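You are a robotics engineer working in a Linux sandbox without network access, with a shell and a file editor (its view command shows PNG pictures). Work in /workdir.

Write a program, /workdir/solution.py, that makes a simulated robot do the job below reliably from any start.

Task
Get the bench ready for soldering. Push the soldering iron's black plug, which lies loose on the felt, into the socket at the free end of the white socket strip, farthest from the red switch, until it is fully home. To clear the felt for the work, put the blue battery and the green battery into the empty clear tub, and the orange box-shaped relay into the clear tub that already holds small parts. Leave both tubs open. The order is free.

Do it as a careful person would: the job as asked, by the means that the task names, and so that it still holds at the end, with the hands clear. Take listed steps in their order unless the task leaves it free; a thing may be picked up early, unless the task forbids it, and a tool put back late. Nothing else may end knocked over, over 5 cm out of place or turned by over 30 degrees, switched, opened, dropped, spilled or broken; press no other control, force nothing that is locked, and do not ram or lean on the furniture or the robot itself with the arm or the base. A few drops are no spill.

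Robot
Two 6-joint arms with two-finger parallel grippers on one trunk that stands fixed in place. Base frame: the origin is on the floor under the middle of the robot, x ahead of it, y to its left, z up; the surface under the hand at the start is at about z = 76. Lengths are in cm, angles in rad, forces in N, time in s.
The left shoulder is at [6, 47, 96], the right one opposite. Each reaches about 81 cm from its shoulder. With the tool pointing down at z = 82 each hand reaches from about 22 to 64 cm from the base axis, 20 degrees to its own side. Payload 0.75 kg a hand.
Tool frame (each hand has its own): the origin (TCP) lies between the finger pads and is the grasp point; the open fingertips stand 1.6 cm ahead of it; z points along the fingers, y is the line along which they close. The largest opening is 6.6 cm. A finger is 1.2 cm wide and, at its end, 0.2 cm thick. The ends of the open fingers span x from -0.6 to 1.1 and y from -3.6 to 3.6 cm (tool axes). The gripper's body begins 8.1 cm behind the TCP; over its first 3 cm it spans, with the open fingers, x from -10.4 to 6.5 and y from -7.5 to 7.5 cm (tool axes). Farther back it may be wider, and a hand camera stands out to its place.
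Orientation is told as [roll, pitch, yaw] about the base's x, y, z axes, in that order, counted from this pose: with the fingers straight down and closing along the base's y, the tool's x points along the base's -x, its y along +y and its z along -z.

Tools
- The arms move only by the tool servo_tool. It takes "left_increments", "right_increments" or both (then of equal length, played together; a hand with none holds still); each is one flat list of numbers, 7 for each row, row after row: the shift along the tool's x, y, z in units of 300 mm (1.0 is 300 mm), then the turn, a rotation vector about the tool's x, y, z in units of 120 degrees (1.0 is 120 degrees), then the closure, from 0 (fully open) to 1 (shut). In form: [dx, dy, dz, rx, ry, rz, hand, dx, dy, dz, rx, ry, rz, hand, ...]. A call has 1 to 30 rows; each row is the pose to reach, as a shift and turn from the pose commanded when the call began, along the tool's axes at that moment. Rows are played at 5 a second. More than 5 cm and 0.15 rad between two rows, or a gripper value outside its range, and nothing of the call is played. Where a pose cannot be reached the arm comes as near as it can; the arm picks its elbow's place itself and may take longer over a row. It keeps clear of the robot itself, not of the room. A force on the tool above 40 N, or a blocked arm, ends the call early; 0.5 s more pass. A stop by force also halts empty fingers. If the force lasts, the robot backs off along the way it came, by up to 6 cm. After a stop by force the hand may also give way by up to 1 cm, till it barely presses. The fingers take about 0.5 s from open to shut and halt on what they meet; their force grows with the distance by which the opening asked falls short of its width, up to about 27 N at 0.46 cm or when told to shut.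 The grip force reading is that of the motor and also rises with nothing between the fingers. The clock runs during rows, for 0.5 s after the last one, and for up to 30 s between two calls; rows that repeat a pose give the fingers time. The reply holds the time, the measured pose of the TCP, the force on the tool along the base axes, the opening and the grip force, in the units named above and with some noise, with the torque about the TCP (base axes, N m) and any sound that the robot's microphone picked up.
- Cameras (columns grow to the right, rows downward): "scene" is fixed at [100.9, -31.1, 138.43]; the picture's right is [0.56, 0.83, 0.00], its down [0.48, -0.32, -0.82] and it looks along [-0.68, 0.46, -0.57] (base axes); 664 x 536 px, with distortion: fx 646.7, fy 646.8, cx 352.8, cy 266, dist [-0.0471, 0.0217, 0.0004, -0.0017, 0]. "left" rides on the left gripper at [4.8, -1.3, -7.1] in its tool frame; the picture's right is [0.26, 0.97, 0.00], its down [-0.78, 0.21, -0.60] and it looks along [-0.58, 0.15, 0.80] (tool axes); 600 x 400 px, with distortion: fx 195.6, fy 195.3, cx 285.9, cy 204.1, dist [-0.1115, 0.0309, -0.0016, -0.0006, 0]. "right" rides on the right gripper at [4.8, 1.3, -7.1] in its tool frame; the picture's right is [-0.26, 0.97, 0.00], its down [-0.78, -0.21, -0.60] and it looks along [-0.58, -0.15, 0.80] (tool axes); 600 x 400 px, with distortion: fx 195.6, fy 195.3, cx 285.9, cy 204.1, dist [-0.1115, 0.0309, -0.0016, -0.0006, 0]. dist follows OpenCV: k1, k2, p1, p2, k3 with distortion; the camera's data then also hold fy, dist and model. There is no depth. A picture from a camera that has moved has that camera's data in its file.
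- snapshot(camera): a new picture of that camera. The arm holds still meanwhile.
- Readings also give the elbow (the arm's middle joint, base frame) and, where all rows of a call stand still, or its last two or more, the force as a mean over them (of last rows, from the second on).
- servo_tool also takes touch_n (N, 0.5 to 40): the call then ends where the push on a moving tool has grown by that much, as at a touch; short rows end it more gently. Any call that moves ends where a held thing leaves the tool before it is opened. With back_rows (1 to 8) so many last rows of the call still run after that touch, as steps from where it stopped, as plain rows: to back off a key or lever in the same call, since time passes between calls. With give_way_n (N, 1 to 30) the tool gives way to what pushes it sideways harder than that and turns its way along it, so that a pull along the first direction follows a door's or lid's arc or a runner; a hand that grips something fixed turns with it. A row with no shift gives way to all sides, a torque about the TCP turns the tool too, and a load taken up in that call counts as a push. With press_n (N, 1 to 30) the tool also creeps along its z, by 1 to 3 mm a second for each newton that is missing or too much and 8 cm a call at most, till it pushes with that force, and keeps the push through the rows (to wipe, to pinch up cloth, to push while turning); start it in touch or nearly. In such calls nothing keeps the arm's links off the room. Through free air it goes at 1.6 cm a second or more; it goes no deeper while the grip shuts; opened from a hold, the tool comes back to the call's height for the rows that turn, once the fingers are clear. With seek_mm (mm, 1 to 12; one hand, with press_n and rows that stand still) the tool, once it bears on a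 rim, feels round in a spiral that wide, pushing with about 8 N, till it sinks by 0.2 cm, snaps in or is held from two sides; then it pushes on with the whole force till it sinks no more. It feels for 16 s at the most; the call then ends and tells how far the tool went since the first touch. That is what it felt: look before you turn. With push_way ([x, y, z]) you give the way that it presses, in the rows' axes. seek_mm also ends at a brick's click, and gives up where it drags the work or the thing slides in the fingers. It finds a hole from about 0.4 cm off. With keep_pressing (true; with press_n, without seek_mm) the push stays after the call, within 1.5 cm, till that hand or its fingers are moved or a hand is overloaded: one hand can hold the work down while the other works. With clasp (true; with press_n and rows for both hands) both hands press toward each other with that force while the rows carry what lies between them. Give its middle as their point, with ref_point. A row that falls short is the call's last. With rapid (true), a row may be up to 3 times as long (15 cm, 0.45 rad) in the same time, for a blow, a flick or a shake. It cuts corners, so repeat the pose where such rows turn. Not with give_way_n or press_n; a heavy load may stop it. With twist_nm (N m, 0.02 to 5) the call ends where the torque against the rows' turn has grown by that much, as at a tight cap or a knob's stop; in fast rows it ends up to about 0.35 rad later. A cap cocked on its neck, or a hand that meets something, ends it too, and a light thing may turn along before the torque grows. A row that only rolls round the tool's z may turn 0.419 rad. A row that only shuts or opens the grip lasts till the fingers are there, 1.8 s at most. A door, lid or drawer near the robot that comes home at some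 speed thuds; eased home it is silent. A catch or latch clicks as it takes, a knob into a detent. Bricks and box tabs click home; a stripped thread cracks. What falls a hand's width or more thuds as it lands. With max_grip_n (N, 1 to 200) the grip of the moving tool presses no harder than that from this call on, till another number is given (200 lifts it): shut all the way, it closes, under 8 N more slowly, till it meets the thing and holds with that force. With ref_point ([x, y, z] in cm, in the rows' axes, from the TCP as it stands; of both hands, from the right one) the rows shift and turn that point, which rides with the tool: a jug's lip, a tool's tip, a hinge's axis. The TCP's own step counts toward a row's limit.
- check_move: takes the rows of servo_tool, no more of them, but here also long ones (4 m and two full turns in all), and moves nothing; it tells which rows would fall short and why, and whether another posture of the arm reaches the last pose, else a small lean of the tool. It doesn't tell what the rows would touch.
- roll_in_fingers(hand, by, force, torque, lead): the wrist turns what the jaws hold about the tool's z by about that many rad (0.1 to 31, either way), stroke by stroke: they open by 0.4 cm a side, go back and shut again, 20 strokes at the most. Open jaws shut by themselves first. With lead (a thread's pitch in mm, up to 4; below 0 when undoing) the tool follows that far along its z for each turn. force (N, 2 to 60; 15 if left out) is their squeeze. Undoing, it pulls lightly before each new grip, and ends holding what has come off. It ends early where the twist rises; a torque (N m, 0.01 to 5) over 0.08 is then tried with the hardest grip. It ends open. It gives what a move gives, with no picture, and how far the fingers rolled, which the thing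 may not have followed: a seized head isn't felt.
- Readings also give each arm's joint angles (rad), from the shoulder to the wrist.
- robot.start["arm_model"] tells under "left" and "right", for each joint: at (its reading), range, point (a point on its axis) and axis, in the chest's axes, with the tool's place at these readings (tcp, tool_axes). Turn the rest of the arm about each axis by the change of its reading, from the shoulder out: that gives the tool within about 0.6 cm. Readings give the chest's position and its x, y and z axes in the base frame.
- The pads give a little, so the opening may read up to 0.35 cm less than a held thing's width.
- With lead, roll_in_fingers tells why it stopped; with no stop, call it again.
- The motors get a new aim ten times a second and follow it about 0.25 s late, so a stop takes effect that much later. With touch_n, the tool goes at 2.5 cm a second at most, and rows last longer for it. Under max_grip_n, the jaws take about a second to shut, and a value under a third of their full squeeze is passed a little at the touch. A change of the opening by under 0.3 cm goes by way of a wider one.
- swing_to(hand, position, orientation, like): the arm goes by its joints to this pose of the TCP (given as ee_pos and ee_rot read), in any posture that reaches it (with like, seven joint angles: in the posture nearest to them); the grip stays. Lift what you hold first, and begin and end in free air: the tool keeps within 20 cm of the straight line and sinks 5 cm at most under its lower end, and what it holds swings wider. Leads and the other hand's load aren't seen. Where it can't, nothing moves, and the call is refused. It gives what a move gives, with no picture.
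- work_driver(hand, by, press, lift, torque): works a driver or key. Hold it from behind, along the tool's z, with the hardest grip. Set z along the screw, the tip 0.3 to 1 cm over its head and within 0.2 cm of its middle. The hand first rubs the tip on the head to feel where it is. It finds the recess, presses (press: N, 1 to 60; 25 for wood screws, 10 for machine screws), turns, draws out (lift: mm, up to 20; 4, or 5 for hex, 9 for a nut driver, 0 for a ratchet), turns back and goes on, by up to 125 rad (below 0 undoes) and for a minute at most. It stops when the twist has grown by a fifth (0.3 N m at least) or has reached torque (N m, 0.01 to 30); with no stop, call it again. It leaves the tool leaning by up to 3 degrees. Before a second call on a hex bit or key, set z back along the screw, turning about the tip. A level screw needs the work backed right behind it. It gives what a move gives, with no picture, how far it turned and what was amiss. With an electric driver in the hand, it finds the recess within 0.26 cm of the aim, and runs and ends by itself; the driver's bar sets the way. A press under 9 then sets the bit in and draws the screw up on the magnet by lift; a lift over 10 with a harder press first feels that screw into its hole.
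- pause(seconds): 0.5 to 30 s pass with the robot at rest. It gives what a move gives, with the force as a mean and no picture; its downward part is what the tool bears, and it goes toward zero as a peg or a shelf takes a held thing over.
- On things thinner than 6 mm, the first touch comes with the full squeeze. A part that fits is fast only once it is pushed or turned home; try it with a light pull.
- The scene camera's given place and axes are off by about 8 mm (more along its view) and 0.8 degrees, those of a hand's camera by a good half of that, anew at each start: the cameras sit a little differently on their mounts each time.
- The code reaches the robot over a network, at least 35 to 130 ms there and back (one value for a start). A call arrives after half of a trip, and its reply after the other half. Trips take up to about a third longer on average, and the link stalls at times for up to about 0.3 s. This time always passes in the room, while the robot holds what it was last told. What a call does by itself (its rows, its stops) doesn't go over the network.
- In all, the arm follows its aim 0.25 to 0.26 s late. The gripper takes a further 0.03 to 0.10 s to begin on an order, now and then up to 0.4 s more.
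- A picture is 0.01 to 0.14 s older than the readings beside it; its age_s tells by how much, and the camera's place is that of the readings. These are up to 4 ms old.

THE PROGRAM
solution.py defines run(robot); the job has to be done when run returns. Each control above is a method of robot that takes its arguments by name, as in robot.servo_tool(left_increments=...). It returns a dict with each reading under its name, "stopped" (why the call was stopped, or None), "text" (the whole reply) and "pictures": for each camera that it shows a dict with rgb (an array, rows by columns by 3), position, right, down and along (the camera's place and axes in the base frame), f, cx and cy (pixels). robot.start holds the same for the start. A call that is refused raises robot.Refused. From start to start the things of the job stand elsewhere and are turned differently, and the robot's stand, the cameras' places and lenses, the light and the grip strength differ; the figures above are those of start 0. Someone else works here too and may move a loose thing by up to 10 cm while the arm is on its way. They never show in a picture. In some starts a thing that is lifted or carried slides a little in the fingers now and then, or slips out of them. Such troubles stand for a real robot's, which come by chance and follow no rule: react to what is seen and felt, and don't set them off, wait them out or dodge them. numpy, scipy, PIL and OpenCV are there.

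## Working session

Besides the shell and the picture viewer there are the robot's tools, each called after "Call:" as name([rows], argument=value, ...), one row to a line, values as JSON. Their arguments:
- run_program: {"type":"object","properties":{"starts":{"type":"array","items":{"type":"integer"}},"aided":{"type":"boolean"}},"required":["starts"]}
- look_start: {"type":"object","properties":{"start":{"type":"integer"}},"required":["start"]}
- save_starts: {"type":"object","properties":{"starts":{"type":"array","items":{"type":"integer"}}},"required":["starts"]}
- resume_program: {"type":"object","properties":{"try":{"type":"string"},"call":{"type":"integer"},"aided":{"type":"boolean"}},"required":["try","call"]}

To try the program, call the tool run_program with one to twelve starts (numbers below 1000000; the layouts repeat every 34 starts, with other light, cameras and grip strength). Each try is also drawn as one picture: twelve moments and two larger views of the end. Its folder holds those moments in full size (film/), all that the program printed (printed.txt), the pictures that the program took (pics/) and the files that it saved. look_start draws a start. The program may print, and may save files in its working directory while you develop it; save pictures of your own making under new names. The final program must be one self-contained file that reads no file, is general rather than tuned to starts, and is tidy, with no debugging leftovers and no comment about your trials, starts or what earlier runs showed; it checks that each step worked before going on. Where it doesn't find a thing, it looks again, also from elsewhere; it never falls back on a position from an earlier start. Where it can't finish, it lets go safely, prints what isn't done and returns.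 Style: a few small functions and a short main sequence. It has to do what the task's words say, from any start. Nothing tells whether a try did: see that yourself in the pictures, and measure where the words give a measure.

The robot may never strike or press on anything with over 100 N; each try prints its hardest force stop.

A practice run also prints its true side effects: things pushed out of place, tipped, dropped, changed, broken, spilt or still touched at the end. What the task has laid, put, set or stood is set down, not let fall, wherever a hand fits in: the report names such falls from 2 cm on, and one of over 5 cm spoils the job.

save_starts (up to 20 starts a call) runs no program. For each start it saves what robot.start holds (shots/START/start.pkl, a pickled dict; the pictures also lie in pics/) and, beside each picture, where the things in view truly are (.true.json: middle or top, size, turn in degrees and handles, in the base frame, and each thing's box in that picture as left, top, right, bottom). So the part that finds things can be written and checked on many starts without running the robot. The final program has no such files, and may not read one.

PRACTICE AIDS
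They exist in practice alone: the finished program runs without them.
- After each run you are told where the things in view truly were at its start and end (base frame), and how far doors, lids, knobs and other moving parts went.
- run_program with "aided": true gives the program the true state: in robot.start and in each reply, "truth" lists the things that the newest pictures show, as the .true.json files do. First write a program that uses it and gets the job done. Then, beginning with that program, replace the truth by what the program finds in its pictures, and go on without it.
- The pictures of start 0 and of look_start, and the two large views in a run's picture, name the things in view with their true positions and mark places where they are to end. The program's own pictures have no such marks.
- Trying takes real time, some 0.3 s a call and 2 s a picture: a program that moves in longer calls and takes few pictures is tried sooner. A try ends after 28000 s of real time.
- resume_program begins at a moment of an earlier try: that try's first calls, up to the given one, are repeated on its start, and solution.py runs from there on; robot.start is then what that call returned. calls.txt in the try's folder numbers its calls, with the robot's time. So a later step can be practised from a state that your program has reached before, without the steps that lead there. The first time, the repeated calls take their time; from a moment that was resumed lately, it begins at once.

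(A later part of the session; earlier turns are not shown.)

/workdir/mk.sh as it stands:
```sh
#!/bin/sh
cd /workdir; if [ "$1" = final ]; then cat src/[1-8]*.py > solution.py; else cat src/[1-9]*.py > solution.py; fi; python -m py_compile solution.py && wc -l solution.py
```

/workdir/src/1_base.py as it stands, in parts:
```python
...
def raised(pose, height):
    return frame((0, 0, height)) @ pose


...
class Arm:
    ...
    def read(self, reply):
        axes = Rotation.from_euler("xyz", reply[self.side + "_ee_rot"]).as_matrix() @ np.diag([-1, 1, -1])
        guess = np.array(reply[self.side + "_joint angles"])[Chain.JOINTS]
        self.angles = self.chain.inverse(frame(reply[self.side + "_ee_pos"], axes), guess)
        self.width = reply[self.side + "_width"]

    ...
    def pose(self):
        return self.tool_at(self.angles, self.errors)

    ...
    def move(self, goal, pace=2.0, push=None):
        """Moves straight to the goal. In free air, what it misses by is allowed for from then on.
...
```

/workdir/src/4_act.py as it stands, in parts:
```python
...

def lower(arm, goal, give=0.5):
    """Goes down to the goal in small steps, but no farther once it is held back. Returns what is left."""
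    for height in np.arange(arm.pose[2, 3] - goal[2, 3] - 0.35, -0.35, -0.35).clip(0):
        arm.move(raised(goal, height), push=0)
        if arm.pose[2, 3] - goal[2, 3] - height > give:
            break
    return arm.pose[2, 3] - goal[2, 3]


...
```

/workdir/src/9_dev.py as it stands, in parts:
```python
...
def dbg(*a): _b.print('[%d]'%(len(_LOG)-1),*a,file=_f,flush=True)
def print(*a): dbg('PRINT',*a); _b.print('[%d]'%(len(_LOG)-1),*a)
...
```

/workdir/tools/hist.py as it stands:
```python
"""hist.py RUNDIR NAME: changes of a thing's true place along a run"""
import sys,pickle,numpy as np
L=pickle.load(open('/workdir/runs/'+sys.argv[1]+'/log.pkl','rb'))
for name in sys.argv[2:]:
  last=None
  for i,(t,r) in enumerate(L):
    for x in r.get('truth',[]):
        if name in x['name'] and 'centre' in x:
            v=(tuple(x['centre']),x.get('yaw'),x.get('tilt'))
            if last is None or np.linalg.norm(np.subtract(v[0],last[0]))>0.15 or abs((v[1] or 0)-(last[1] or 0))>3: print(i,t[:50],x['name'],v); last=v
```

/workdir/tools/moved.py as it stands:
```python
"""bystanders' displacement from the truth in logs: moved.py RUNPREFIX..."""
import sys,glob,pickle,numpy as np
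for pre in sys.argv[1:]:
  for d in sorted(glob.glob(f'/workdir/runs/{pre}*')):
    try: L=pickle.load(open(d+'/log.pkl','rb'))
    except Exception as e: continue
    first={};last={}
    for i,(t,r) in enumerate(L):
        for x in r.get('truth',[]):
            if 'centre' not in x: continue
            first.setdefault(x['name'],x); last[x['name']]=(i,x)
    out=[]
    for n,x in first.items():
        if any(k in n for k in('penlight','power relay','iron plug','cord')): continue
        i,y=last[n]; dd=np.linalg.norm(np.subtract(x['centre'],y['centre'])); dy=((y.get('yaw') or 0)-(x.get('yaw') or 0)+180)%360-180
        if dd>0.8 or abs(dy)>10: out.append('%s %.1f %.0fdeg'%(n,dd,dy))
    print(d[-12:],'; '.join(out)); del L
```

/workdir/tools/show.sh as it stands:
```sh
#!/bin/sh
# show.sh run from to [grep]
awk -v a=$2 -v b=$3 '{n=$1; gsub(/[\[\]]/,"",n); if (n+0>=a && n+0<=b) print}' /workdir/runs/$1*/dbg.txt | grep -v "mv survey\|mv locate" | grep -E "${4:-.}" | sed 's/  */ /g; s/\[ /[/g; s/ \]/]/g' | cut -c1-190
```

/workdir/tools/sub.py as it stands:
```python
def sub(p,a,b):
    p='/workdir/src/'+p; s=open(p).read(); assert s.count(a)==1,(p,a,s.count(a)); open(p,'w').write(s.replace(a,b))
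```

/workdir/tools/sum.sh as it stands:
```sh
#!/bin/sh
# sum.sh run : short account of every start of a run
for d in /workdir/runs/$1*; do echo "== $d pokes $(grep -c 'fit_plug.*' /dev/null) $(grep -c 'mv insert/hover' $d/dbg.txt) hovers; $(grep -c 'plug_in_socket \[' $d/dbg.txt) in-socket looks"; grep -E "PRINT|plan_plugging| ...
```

```bash
cd /workdir && sed -i "s/('penlight','power relay','iron plug','cord')/('penlight','power relay','iron plug','cord','eight-pin')/" tools/moved.py && sed -i "s/print(i,t\[:50\],x\['name'\],v); last=v/n=globals().get('n',0)+1; (n<25) and print(i,t[:50],x['name'],v); last=v/" tools/hist.py
```

```text
(no output)
```

Call:
run_program(starts=[151,152,153,154,155,159], aided=true)

```text
start 151: the program ran to its end; ended at 400 s after 280 calls; force stops 0; side effects: none; picture: runs/023_start151/film.png
truly, at the start (base frame, cm): soldering iron plug middle [52.2, 2.7, 78.1], turned 121.0 degrees; socket middle [65.0, 19.0, 79.6], turned 90.0 degrees; penlight battery middle [45.0, 0.7, 76.7], turned -58.0 degrees; lidded spare tub middle [43.5, 15.2, 78.7], turned -160.0 degrees; penlight battery middle [52.0, 24.6, 76.7], turned -160.0 degrees; orange power relay middle [40.5, -6.0, 77.0], turned -120.0 degrees; clear parts tub middle [49.0, -11.0, 78.8], turned 90.0 degrees; small yellow transformer middle [46.4, -10.2, 77.0], turned 55.0 degrees; dark green capacitor middle [47.1, -8.5, 77.0], turned 90.0 degrees; blue relay middle [49.1, -11.1, 78.3], turned -128.0 degrees; pale yellow disc capacitor middle [48.5, -8.9, 77.6], turned 109.0 degrees; dark purple capacitor middle [48.1, -10.8, 77.0], turned 140.0 degrees; black capacitor middle [47.3, -13.3, 77.0], turned -145.0 degrees; dark grey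 inductor middle [48.7, -8.8, 76.9], turned 90.0 degrees; red film capacitor middle [50.1, -8.1, 76.7], turned 160.0 degrees; long black capacitor middle [49.9, -11.5, 77.0], turned 142.0 degrees
truly, at the end (base frame, cm): soldering iron plug middle [65.8, 19.0, 80.4], turned 90.0 degrees; socket middle [65.0, 19.0, 79.6], turned 90.0 degrees; penlight battery middle [44.3, 14.6, 77.1], turned -41.0 degrees; lidded spare tub middle [43.6, 15.1, 78.7], turned -160.0 degrees; penlight battery middle [43.9, 15.0, 78.4], turned 139.0 degrees; orange power relay middle [50.7, -9.1, 78.1], turned -41.0 degrees; clear parts tub middle [49.1, -11.0, 78.8], turned 90.0 degrees; fume fan vanes middle [44.0, 60.3, 102.5], turned to -0.0 degrees (shut 0.0, open 180.0); cross screwdriver middle [35.0, -45.0, 77.5], turned 90.0 degrees; fume fan speed dial middle [44.0, 57.5, 80.7], turned to 0.0 degrees (shut 0.0, open 120.0); fume fan middle [44.0, 64.5, 95.9], turned 0.0 degrees; third right parts cabinet drawer middle [11.5, 70.9, 102.2], slid to 0.0 (shut 0.0, open 12.5); fume fan cord middle [52.9, 47.1, 77.0]; bottom right parts cabinet drawer middle [11.5, 70.9, 94.9], slid to 0.0 (shut 0.0, open 12.5); black capacitor middle [47.5, -13.3, 77.0], turned -145.0 degrees; steel tweezers middle [59.2, -35.5, 76.4], turned 90.0 degrees
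truly, parts that move: fume fan vanes turns from 0 (shut) to 180 (open) degrees: -0 at the start, -0 to -0 on the way, -0 at the end; tweezers leg turns from 0 (shut) to 5 (open) degrees: -0 at the start, -0 to -0 on the way, -0 at the end; fume fan speed dial turns from 0 (shut) to 120 (open) degrees: 0 at the start, 0 to 0 on the way, 0 at the end; third right parts cabinet drawer slides from 0 (shut) to 125 (open) mm: 0 at the start, 0 to 0 on the way, 0 at the end; second right parts cabinet drawer slides from 0 (shut) to 125 (open) mm: 0 at the start, 0 to 0 on the way, 0 at the end; bottom right parts cabinet drawer slides from 0 (shut) to 125 (open) mm: 0 at the start, 0 to 0 on the way, 0 at the end; bench mains switch turns from -12 (shut) to 12 (open) degrees: -12 at the start, -12 to -12 on the way, -12 at the end; multimeter dial turns from 0 (shut) to 180 (open) degrees: 0 at the start, 0 to 0 on the way, 0 at the end
[280] The bench is ready.

start 152: the program ran to its end; ended at 395 s after 286 calls; force stops 0; side effects: none; picture: runs/023_start152/film.png
truly, at the start (base frame, cm): soldering iron plug middle [51.0, 2.5, 78.1], turned -117.0 degrees; socket middle [65.0, 19.0, 79.6], turned 90.0 degrees; penlight battery middle [33.9, -4.7, 76.7], turned 10.0 degrees; lidded spare tub middle [40.8, 9.2, 78.7], turned -92.0 degrees; penlight battery middle [56.9, 12.5, 76.7], turned -92.0 degrees; orange power relay middle [52.2, -26.0, 77.0], turned 74.0 degrees; clear parts tub middle [49.0, -11.0, 78.8], turned 90.0 degrees; small yellow transformer middle [46.4, -10.2, 77.0], turned 55.0 degrees; black capacitor middle [47.3, -13.3, 77.0], turned -145.0 degrees; blue relay middle [49.1, -11.1, 78.3], turned -128.0 degrees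; pale yellow disc capacitor middle [48.5, -8.9, 77.6], turned 109.0 degrees; dark purple capacitor middle [48.1, -10.8, 77.0], turned 140.0 degrees; black transistor middle [49.0, -13.8, 76.6], turned 140.0 degrees; long black capacitor middle [49.9, -11.5, 77.0], turned 142.0 degrees; grey box fuse middle [50.1, -14.0, 76.6], turned 70.0 degrees; small black capacitor middle [50.9, -11.8, 76.9], turned 86.0 degrees
truly, at the end (base frame, cm): soldering iron plug middle [64.2, 19.0, 80.4], turned -90.0 degrees; socket middle [65.0, 19.0, 79.6], turned 90.0 degrees; penlight battery middle [40.9, 8.8, 77.1], turned -40.0 degrees; lidded spare tub middle [40.8, 9.2, 78.7], turned -92.0 degrees; penlight battery middle [40.8, 9.0, 78.4], turned -121.0 degrees; orange power relay middle [50.4, -8.9, 78.4], turned 146.0 degrees; clear parts tub middle [49.0, -11.0, 78.8], turned 90.0 degrees; cross screwdriver middle [35.0, -45.0, 77.5], turned 90.0 degrees; fume fan middle [44.0, 64.5, 95.9], turned 0.0 degrees; fume fan cord middle [52.9, 47.1, 77.0]; black capacitor middle [47.3, -13.3, 77.0], turned -145.0 degrees; steel tweezers middle [59.2, -35.5, 76.4], turned 90.0 degrees; black transistor middle [49.0, -13.7, 76.6], turned 140.0 degrees; tweezers leg middle [59.8, -36.4, 76.4], turned to -0.0 degrees (shut 0.0, open 5.0); grey box fuse middle [50.2, -14.0, 76.6], turned 70.0 degrees; small yellow transformer middle [46.4, -10.1, 77.0], turned 55.0 degrees
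truly, parts that move: fume fan vanes turns from 0 (shut) to 180 (open) degrees: -0 at the start, -0 to -0 on the way, -0 at the end; tweezers leg turns from 0 (shut) to 5 (open) degrees: -0 at the start, -0 to -0 on the way, -0 at the end; fume fan speed dial turns from 0 (shut) to 120 (open) degrees: 0 at the start, 0 to 0 on the way, 0 at the end; bench mains switch turns from -12 (shut) to 12 (open) degrees: -12 at the start, -12 to -12 on the way, -12 at the end; multimeter dial turns from 0 (shut) to 180 (open) degrees: 0 at the start, 0 to 0 on the way, 0 at the end; bottom right parts cabinet drawer slides from 0 (shut) to 125 (open) mm: 0 at the start, 0 to 0 on the way, 0 at the end; third right parts cabinet drawer slides from 0 (shut) to 125 (open) mm: 0 at the start, 0 to 0 on the way, 0 at the end
[286] The bench is ready.

start 153: the program ran to its end; ended at 391 s after 280 calls; force stops 0; side effects: none; picture: runs/023_start153/film.png
truly, at the start (base frame, cm): soldering iron plug middle [59.3, 8.3, 78.1], turned 98.0 degrees; socket middle [65.0, 19.0, 79.6], turned 90.0 degrees; penlight battery middle [34.7, 11.3, 76.7], turned 131.0 degrees; lidded spare tub middle [37.5, 24.8, 78.7], turned 14.0 degrees; penlight battery middle [52.8, 24.0, 76.7], turned 14.0 degrees; orange power relay middle [34.8, -13.5, 77.0], turned -113.0 degrees; clear parts tub middle [49.0, -11.0, 78.8], turned 90.0 degrees; small yellow transformer middle [46.4, -10.1, 77.0], turned 55.0 degrees; dark green capacitor middle [47.1, -8.5, 77.0], turned 90.0 degrees; blue relay middle [49.1, -11.1, 78.3], turned -128.0 degrees; pale yellow disc capacitor middle [48.5, -8.9, 77.6], turned 109.0 degrees; black capacitor middle [47.3, -13.3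, 77.0], turned -145.0 degrees; dark purple capacitor middle [48.1, -10.8, 77.0], turned 140.0 degrees; long black capacitor middle [49.9, -11.5, 77.0], turned 142.0 degrees; black transistor middle [49.0, -13.8, 76.6], turned 140.0 degrees; red film capacitor middle [50.1, -8.1, 76.7], turned 160.0 degrees
truly, at the end (base frame, cm): soldering iron plug middle [65.8, 19.0, 80.4], turned 90.0 degrees; socket middle [65.0, 19.0, 79.6], turned 90.0 degrees; penlight battery middle [37.3, 25.1, 77.1], turned 140.0 degrees; lidded spare tub middle [37.6, 24.7, 78.7], turned 14.0 degrees; penlight battery middle [37.5, 25.0, 78.4], turned 40.0 degrees; orange power relay middle [49.4, -11.3, 80.1], turned 12.0 degrees; clear parts tub middle [49.1, -10.9, 78.8], turned 90.0 degrees; fume fan vanes middle [44.0, 60.3, 102.5], turned to -0.0 degrees (shut 0.0, open 180.0); cross screwdriver middle [35.0, -45.0, 77.5], turned 90.0 degrees; fume fan speed dial middle [44.0, 57.5, 80.7], turned to 0.0 degrees (shut 0.0, open 120.0); fume fan middle [44.0, 64.5, 95.9], turned 0.0 degrees; third right parts cabinet drawer middle [11.5, 70.9, 102.2], slid to 0.0 (shut 0.0, open 12.5); second right parts cabinet drawer middle [11.5, 70.9, 109.5], slid to 0.0 (shut 0.0, open 12.5); fume fan cord middle [52.8, 47.1, 77.0]; bottom right parts cabinet drawer middle [11.5, 70.9, 94.9], slid to 0.0 (shut 0.0, open 12.5); top right parts cabinet drawer middle [11.5, 70.9, 116.8], slid to 0.0 (shut 0.0, open 12.5)
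truly, parts that move: fume fan vanes turns from 0 (shut) to 180 (open) degrees: -0 at the start, -0 to -0 on the way, -0 at the end; fume fan speed dial turns from 0 (shut) to 120 (open) degrees: 0 at the start, 0 to 0 on the way, 0 at the end; tweezers leg turns from 0 (shut) to 5 (open) degrees: -0 at the start, -0 to -0 on the way, -0 at the end; bottom right parts cabinet drawer slides from 0 (shut) to 125 (open) mm: 0 at the start, 0 to 0 on the way, 0 at the end; top right parts cabinet drawer slides from 0 (shut) to 125 (open) mm: 0 at the start, 0 to 0 on the way, 0 at the end; bench mains switch turns from -12 (shut) to 12 (open) degrees: -12 at the start, -12 to -12 on the way, -12 at the end; multimeter dial turns from 0 (shut) to 180 (open) degrees: 0 at the start, 0 to 0 on the way, 0 at the end; third right parts cabinet drawer slides from 0 (shut) to 125 (open) mm: 0 at the start, 0 to 0 on the way, 0 at the end
[280] The bench is ready.

start 154: the program ran to its end; ended at 459 s after 327 calls; force stops 0; side effects: none; picture: runs/023_start154/film.png
truly, at the start (base frame, cm): soldering iron plug middle [58.6, 6.2, 77.9], turned -23.0 degrees; socket middle [65.0, 19.0, 79.6], turned 90.0 degrees; penlight battery middle [34.6, 12.7, 76.7], turned 84.0 degrees; lidded spare tub middle [43.4, 20.3, 78.7], turned 102.0 degrees; penlight battery middle [53.4, 19.9, 76.7], turned 150.0 degrees; orange power relay middle [38.1, -25.9, 77.0], turned 38.0 degrees; clear parts tub middle [49.0, -11.0, 78.8], turned 90.0 degrees; small yellow transformer middle [46.4, -10.2, 77.0], turned 55.0 degrees; blue relay middle [49.1, -11.1, 78.3], turned -128.0 degrees; pale yellow disc capacitor middle [48.5, -8.9, 77.6], turned 109.0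 degrees; black capacitor middle [47.3, -13.3, 77.0], turned -145.0 degrees; dark purple capacitor middle [48.1, -10.8, 77.0], turned 140.0 degrees; long black capacitor middle [49.9, -11.5, 77.0], turned 142.0 degrees; black transistor middle [49.0, -13.8, 76.6], turned 140.0 degrees; small black capacitor middle [50.9, -11.8, 76.9], turned 86.0 degrees; grey box fuse middle [50.1, -14.0, 76.6], turned 70.0 degrees
truly, at the end (base frame, cm): soldering iron plug middle [65.8, 19.0, 80.4], turned 90.0 degrees; socket middle [65.0, 19.0, 79.6], turned 90.0 degrees; penlight battery middle [43.2, 20.8, 77.1], turned 138.0 degrees; lidded spare tub middle [43.6, 20.4, 78.7], turned 102.0 degrees; penlight battery middle [42.3, 19.5, 77.9], turned -151.0 degrees; orange power relay middle [49.4, -10.5, 80.1], turned 130.0 degrees; clear parts tub middle [49.0, -11.0, 78.8], turned 90.0 degrees; cross screwdriver middle [35.0, -45.0, 77.5], turned 90.0 degrees; fume fan middle [44.0, 64.5, 95.9], turned 0.0 degrees; fume fan cord middle [52.9, 47.1, 77.0]; steel tweezers middle [59.2, -35.5, 76.4], turned 90.0 degrees; tweezers leg middle [59.8, -36.4, 76.4], turned to -0.0 degrees (shut 0.0, open 5.0); small yellow transformer middle [46.4, -10.1, 77.0], turned 55.0 degrees; black flux brush middle [56.9, -22.8, 76.4], turned 93.0 degrees; dark purple capacitor middle [48.2, -10.8, 77.0], turned 140.0 degrees; fume fan plug middle [64.2, 36.6, 80.4], turned -90.0 degrees
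truly, parts that move: fume fan vanes turns from 0 (shut) to 180 (open) degrees: -0 at the start, -0 to -0 on the way, -0 at the end; tweezers leg turns from 0 (shut) to 5 (open) degrees: -0 at the start, -0 to -0 on the way, -0 at the end; fume fan speed dial turns from 0 (shut) to 120 (open) degrees: 0 at the start, 0 to 0 on the way, 0 at the end; bottom right parts cabinet drawer slides from 0 (shut) to 125 (open) mm: 0 at the start, 0 to 0 on the way, 0 at the end; multimeter dial turns from 0 (shut) to 180 (open) degrees: 0 at the start, 0 to 0 on the way, 0 at the end; bench mains switch turns from -12 (shut) to 12 (open) degrees: -12 at the start, -12 to -12 on the way, -12 at the end
[327] The bench is ready.

start 155: the program ran to its end; ended at 390 s after 288 calls; force stops 0; side effects: none; picture: runs/023_start155/film.png
truly, at the start (base frame, cm): soldering iron plug middle [53.1, 9.2, 78.1], turned 83.0 degrees; socket middle [65.0, 19.0, 79.6], turned 90.0 degrees; penlight battery middle [33.3, -6.3, 76.7], turned 121.0 degrees; lidded spare tub middle [41.2, 9.9, 78.7], turned 152.0 degrees; penlight battery middle [51.1, 2.3, 76.7], turned -69.0 degrees; orange power relay middle [38.9, -6.9, 77.0], turned 152.0 degrees; clear parts tub middle [49.0, -11.0, 78.8], turned 90.0 degrees; small yellow transformer middle [46.4, -10.1, 77.0], turned 55.0 degrees; dark green capacitor middle [47.1, -8.5, 77.0], turned 90.0 degrees; blue relay middle [49.1, -11.1, 78.3], turned -128.0 degrees; pale yellow disc capacitor middle [48.5, -8.9, 77.6], turned 109.0 degrees; black capacitor middle [47.3, -13.3, 77.0], turned -145.0 degrees; dark purple capacitor middle [48.1, -10.8, 77.0], turned 140.0 degrees; dark grey inductor middle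 [48.7, -8.8, 76.9], turned 90.0 degrees; red film capacitor middle [50.1, -8.1, 76.7], turned 160.0 degrees; black transistor middle [49.0, -13.8, 76.6], turned 140.0 degrees
truly, at the end (base frame, cm): soldering iron plug middle [65.8, 19.0, 80.4], turned 90.0 degrees; socket middle [65.0, 19.0, 79.6], turned 90.0 degrees; penlight battery middle [42.1, 9.4, 77.1], turned 139.0 degrees; lidded spare tub middle [41.2, 9.9, 78.7], turned 152.0 degrees; penlight battery middle [40.8, 8.8, 78.0], turned -99.0 degrees; orange power relay middle [49.6, -10.3, 80.1], turned 129.0 degrees; clear parts tub middle [49.1, -10.9, 78.8], turned 90.0 degrees; fume fan vanes middle [44.0, 60.3, 102.5], turned to -0.0 degrees (shut 0.0, open 180.0); cross screwdriver middle [35.0, -45.0, 77.5], turned 90.0 degrees; fume fan speed dial middle [44.0, 57.5, 80.7], turned to 0.0 degrees (shut 0.0, open 120.0); fume fan middle [44.0, 64.5, 95.9], turned 0.0 degrees; third right parts cabinet drawer middle [11.5, 70.9, 102.2], slid to 0.0 (shut 0.0, open 12.5); fume fan cord middle [52.8, 47.1, 77.0]; second right parts cabinet drawer middle [11.5, 70.9, 109.5], slid to 0.0 (shut 0.0, open 12.5); bottom right parts cabinet drawer middle [11.5, 70.9, 94.9], slid to 0.0 (shut 0.0, open 12.5); black capacitor middle [47.4, -13.3, 77.0], turned -145.0 degrees
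truly, parts that move: fume fan vanes turns from 0 (shut) to 180 (open) degrees: -0 at the start, -0 to -0 on the way, -0 at the end; fume fan speed dial turns from 0 (shut) to 120 (open) degrees: 0 at the start, 0 to 0 on the way, 0 at the end; tweezers leg turns from 0 (shut) to 5 (open) degrees: -0 at the start, -0 to -0 on the way, -0 at the end; third right parts cabinet drawer slides from 0 (shut) to 125 (open) mm: 0 at the start, 0 to 0 on the way, 0 at the end; second right parts cabinet drawer slides from 0 (shut) to 125 (open) mm: 0 at the start, 0 to 0 on the way, 0 at the end; bottom right parts cabinet drawer slides from 0 (shut) to 125 (open) mm: 0 at the start, 0 to 0 on the way, 0 at the end; bench mains switch turns from -12 (shut) to 12 (open) degrees: -12 at the start, -12 to -12 on the way, -12 at the end; multimeter dial turns from 0 (shut) to 180 (open) degrees: 0 at the start, 0 to 0 on the way, 0 at the end
[288] The bench is ready.

start 159: the program ran to its end; ended at 443 s after 309 calls; force stops 0; side effects: none; picture: runs/023_start159/film.png
truly, at the start (base frame, cm): soldering iron plug middle [47.6, -0.4, 78.0], turned 11.0 degrees; socket middle [65.0, 19.0, 79.6], turned 90.0 degrees; penlight battery middle [38.2, 4.1, 76.7], turned 74.0 degrees; lidded spare tub middle [48.5, 26.3, 78.7], turned -121.0 degrees; penlight battery middle [53.2, 11.5, 76.7], turned -95.0 degrees; orange power relay middle [36.2, -24.5, 77.0], turned 108.0 degrees; clear parts tub middle [49.0, -11.0, 78.8], turned 90.0 degrees; small yellow transformer middle [46.4, -10.2, 77.0], turned 55.0 degrees; black capacitor middle [47.3, -13.3, 77.0], turned -145.0 degrees; blue relay middle [49.1, -11.1, 78.3], turned -128.0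 degrees; dark green capacitor middle [47.1, -8.5, 77.0], turned 90.0 degrees; pale yellow disc capacitor middle [48.5, -8.9, 77.6], turned 109.0 degrees; dark purple capacitor middle [48.1, -10.8, 77.0], turned 140.0 degrees; dark grey inductor middle [48.7, -8.8, 76.9], turned 90.0 degrees; long black capacitor middle [49.9, -11.5, 77.0], turned 142.0 degrees; red film capacitor middle [50.1, -8.1, 76.7], turned 160.0 degrees
truly, at the end (base frame, cm): soldering iron plug middle [65.8, 19.0, 80.4], turned 90.0 degrees; socket middle [65.0, 19.0, 79.6], turned 90.0 degrees; penlight battery middle [48.9, 26.2, 77.1], turned 161.0 degrees; lidded spare tub middle [48.5, 26.3, 78.7], turned -121.0 degrees; penlight battery middle [48.2, 24.7, 77.9], turned -94.0 degrees; orange power relay middle [49.3, -10.8, 80.1], turned 130.0 degrees; clear parts tub middle [49.0, -11.0, 78.8], turned 90.0 degrees; fume fan vanes middle [44.0, 60.3, 102.5], turned to -0.0 degrees (shut 0.0, open 180.0); cross screwdriver middle [35.0, -45.0, 77.5], turned 90.0 degrees; fume fan speed dial middle [44.0, 57.5, 80.7], turned to 0.0 degrees (shut 0.0, open 120.0); fume fan middle [44.0, 64.5, 95.9], turned 0.0 degrees; third right parts cabinet drawer middle [11.5, 70.9, 102.2], slid to 0.0 (shut 0.0, open 12.5); second right parts cabinet drawer middle [11.5, 70.9, 109.5], slid to 0.0 (shut 0.0, open 12.5); fume fan cord middle [52.9, 47.1, 77.0]; bottom right parts cabinet drawer middle [11.5, 70.9, 94.9], slid to 0.0 (shut 0.0, open 12.5); black capacitor middle [47.3, -13.3, 77.0], turned -145.0 degrees
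truly, parts that move: fume fan vanes turns from 0 (shut) to 180 (open) degrees: -0 at the start, -0 to -0 on the way, -0 at the end; tweezers leg turns from 0 (shut) to 5 (open) degrees: -0 at the start, -0 to -0 on the way, -0 at the end; fume fan speed dial turns from 0 (shut) to 120 (open) degrees: 0 at the start, 0 to 0 on the way, 0 at the end; third right parts cabinet drawer slides from 0 (shut) to 125 (open) mm: 0 at the start, 0 to 0 on the way, 0 at the end; second right parts cabinet drawer slides from 0 (shut) to 125 (open) mm: 0 at the start, 0 to 0 on the way, 0 at the end; bottom right parts cabinet drawer slides from 0 (shut) to 125 (open) mm: 0 at the start, 0 to 0 on the way, 0 at the end; bench mains switch turns from -12 (shut) to 12 (open) degrees: -12 at the start, -12 to -12 on the way, -12 at the end; multimeter dial turns from 0 (shut) to 180 (open) degrees: 0 at the start, 0 to 0 on the way, 0 at the end
[127] blue battery: the fingers met something on their way down
[309] The bench is ready.
```

```bash
cd /workdir; python tools/moved.py 023; tools/sum.sh 023 | grep -v "^==" | cut -c1-120; tools/show.sh 023_start159 112 128 | cut -c1-170 | tail -22
```

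```text
023_start151 pale yellow disc capacitor 0.6 -36deg; dark grey inductor 0.6 14deg; red film capacitor 1.1 -22deg; small black capacitor 0.9 -24deg
023_start152 pale yellow disc capacitor 1.1 3deg; small black capacitor 0.7 -13deg
023_start153 
023_start154 
023_start155 
023_start159 insulating tape 0.9 6deg
[227] plan_plugging 1.21 grip w3.4 az-30 lean36 [65.38 20.05 79.81] y0.9 t0.0
[280] PRINT The bench is ready.
[229] plan_plugging 1.14 grip w3.4 az168 lean30 [65.55 19.67 79.99] y-179.4 t0.0
[286] PRINT The bench is ready.
[227] plan_plugging 0.18 grip w3.4 az-24 lean36 [65.26 19.06 80.09] y-0.0 t0.0
[280] PRINT The bench is ready.
[226] plan_plugging inf None None
[226] plan_shifting 6.79 left grip w0.9 az70 lean38 [51.92 10.78 76.] y-62.3 t0.0 
[262] plan_plugging 5.11 grip w3.4 az18 lean48 [65.01 19.02 80.14] y0.1 t0.0
[262] plan_shifting 5.4 left grip w3.4 az42 lean36 [51.18 8. 76.] y-49.2 t0.0 
[327] PRINT The bench is ready.
[229] plan_plugging 1.36 grip w3.4 az-12 lean30 [65. 19.37 80.01] y0.3 t0.0
[288] PRINT The bench is ready.
[127] PRINT blue battery: the fingers met something on their way down
[256] plan_plugging 1.87 grip w3.4 az-6 lean36 [65.37 18.63 80.12] y-0.4 t0.0
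[309] PRINT The bench is ready.
[112] find_part blue battery [38.52 3.75 76.7] y73.6 t0.0 TRUE [([38.2, 4.1, 76.7], 74.0, 0), ([53.2, 11.5, 76.7], -95.0, 0)]
[112] tub_drop blue battery [49.19 25.93 77.95] y160.0 t0.0 
[112] plan_stowing blue battery c0.2 left [38.46 3.56 77.7] y73.6 t0.0 w1.4 o3.0 True 
[114] mv pick_part [37.49 1.15 85.94] err [0.19 -0. 0.34] [-0.4 -0.6 0.1] F [-2.1, 4.3, 3.4] w 3.0
[115] find_part blue battery [38.52 3.67 76.7] y73.6 t0.0 TRUE [([38.2, 4.1, 76.7], 74.0, 0), ([53.2, 11.5, 76.7], -95.0, 0)]
[116] mv pick_part [38.46 3.56 84.7] err [-0.17 -0.02 -0.21] [0.3 0.3 0.1] F [17.6, -24.4, -2.7] w 3.0
[117] mv pick_part [38.46 3.56 81.7] err [0.07 -0.14 -0.3] [0.2 0.1 -0.3] F [1.6, -3.2, 4.7] w 3.0
[118] mv pick_part [38.46 3.56 81.7] err [-0.04 -0.01 -0.48] [0.3 0.2 0.3] F [12.8, -19.3, -4.9] w 3.0
[119] mv pick_part [38.46 3.56 81.7] err [-0.1 0.09 -0.26] [0.5 0.3 -0.2] F [4.4, -6.7, -6.7] w 3.0
[120] mv pick_part [38.46 3.56 80.] err [0.1 0.1 0.3] [0.1 0.2 0.] F [2.4, -5.1, 5.2] w 3.0
[121] mv pick_part/lower [38.46 3.56 79.95] err [-0.04 0.07 -0.03] [-0.1 -0.1 0.2] F [6.3, -6.5, 5.4] w 3.0
[122] mv pick_part/lower [38.46 3.56 79.6] err [0.1 -0.22 0.34] [-0.4 -0.3 -0.2] F [-14.4, 19.6, 1.9] w 3.0
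[123] mv pick_part/lower [38.46 3.56 79.25] err [-0.07 0.21 0.04] [-0.1 -0.1 0.1] F [4.8, -7.4, 4.5] w 3.0
[124] mv pick_part/lower [38.46 3.56 78.9] err [-0.06 0.14 0.33] [-0.1 -0.1 -0.2] F [-12.4, 18.1, 3.8] w 3.0
[125] mv pick_part/lower [38.46 3.56 78.55] err [0. 0.03 0.32] [-0.3 -0.1 -0.2] F [-13.2, 18.4, 2.5] w 3.0
[126] mv pick_part/lower [38.46 3.56 78.2] err [0.07 -0.08 0.45] [-0.4 -0.2 -0.2] F [-10.7, 14.9, 3.9] w 3.0
[127] mv pick_part/lower [38.46 3.56 77.85] err [0.15 -0.16 0.58] [-0.7 -0.4 -0.2] F [-3.7, 4.8, 4.8] w 3.0
[127] lower 0.72 
[127] PRINT blue battery: the fingers met something on their way down
[128] mv clear_hand [38.61 3.4 86.] err [0.05 -0.06 0.37] [-0.4 -0.5 -0.1] F [-2.2, 4.8, -9.2] w 3.0
```

```bash
cd /workdir && cat > tools/low.py <<'E'
import sys,glob,re,numpy as np
for pre in sys.argv[1:]:
  for d in sorted(glob.glob(f'/workdir/runs/{pre}*')):
    seq=[];tag=''
    for l in open(d+'/dbg.txt'):
        m=re.match(r'\[(\d+)\]\s+mv (\S*lower) \[(.*?)\] err \[(.*?)\]',l)
        if m: tag=m[2]; seq.append((float(m[3].split()[2]),float(m[4].split()[2])))
        elif ' lower ' in l and seq:
            z=np.array(seq); p=-np.diff(z.sum(1))
            if z[:,1].max()>0.42: print(d[-3:],tag[:12],'left',l.split()[-1],'err',' '.join('%.2f'%e for e in z[-5:,1]),'| prog',' '.join('%.2f'%e for e in p[-3:]))
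            seq=[]
E
python tools/low.py 022 023 | head -70
```

```text
145 put_in_tub/s left 2.67 err -0.04 -0.08 0.28 0.59 | prog 0.39 -0.01 0.04
145 put_in_tub/s left 1.34 err -0.10 -0.11 -0.07 0.25 0.51 | prog 0.31 0.03 0.09
146 put_in_tub/s left 2.94 err 0.00 0.13 0.40 0.74 | prog 0.22 0.08 0.01
146 put_in_tub/s left 1.54 err 0.02 0.16 0.10 0.42 0.74 | prog 0.41 0.03 0.03
147 put_in_tub/s left 2.61 err 0.17 -0.04 0.19 0.41 0.74 | prog 0.12 0.13 0.02
147 put_in_tub/s left 1.43 err -0.06 0.02 -0.03 0.30 0.60 | prog 0.40 0.02 0.05
148 put_in_tub/s left 1.47 err 0.34 -0.02 0.02 0.35 0.66 | prog 0.31 0.02 0.04
148 put_in_tub/s left 1.44 err -0.05 -0.01 0.02 0.33 0.66 | prog 0.32 0.04 0.02
149 put_in_tub/s left 2.52 err 0.03 -0.08 0.05 0.30 0.57 | prog 0.22 0.10 0.08
149 put_in_tub/s left 1.2 err 0.05 0.02 0.11 0.41 0.71 | prog 0.26 0.05 0.05
150 put_in_tub/s left 3.0 err -0.01 -0.04 0.27 0.59 | prog 0.38 0.04 0.03
150 put_in_tub/s left 0.84 err -0.00 -0.09 0.14 0.43 0.78 | prog 0.12 0.06 0.00
151 put_in_tub/s left 2.61 err -0.19 -0.12 0.11 0.47 0.72 | prog 0.12 -0.01 0.10
151 put_in_tub/s left 1.42 err -0.09 -0.08 0.16 0.47 0.80 | prog 0.11 0.04 0.02
152 put_in_tub/s left 3.16 err 0.05 0.38 0.59 | prog 0.02 0.14
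152 put_in_tub/s left 1.52 err 0.07 0.08 0.04 0.30 0.65 | prog 0.39 0.09 -0.00
153 put_in_tub/s left 2.68 err -0.07 -0.05 0.04 0.36 0.72 | prog 0.26 0.03 -0.01
153 put_in_tub/s left 1.3 err -0.00 0.04 0.10 0.28 0.62 | prog 0.29 0.17 0.01
154 put_in_tub/s left 2.82 err 0.01 0.07 0.35 0.67 | prog 0.29 0.07 0.03
154 put_in_tub/s left 1.46 err -0.16 -0.02 -0.04 0.26 0.61 | prog 0.37 0.05 0.00
155 put_in_tub/s left 2.68 err -0.11 -0.10 0.21 0.53 | prog 0.34 0.04 0.03
155 put_in_tub/s left 0.9 err 0.02 -0.02 0.03 0.20 0.51 | prog 0.30 0.18 0.04
159 put_in_tub/s left 2.67 err 0.25 0.43 0.33 0.63 | prog 0.17 0.45 0.05
159 pick_part/lo left 0.72 err 0.04 0.33 0.32 0.45 0.58 | prog 0.36 0.22 0.22
159 put_in_tub/s left 1.38 err 0.10 0.11 0.07 0.25 0.54 | prog 0.39 0.17 0.06
```

```bash
cd /workdir && python - <<'E'
exec(open('tools/sub.py').read())
sub('4_act.py','''def lower(arm, goal, give=0.5):
    """Goes down to the goal in small steps, but no farther once it is held back. Returns what is left."""
    for height in np.arange(arm.pose[2, 3] - goal[2, 3] - 0.35, -0.35, -0.35).clip(0):
        arm.move(raised(goal, height), push=0)
        if arm.pose[2, 3] - goal[2, 3] - height > give:
            break
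    return arm.pose[2, 3] - goal[2, 3]
''','''def lower(arm, goal, step=0.35):
    """Goes down to the goal in small steps, but no farther once it is held back. Returns what is left."""
    left = arm.pose[2, 3] - goal[2, 3]
    for height in np.arange(left - step, -step, -step).clip(0):
        arm.move(raised(goal, height), push=0)
        before, left = left, arm.pose[2, 3] - goal[2, 3]
        if left - height > 0.5 and before - left < step / 2:
            break
    return left
''')
E
./mk.sh
```

```text
1432 solution.py
```

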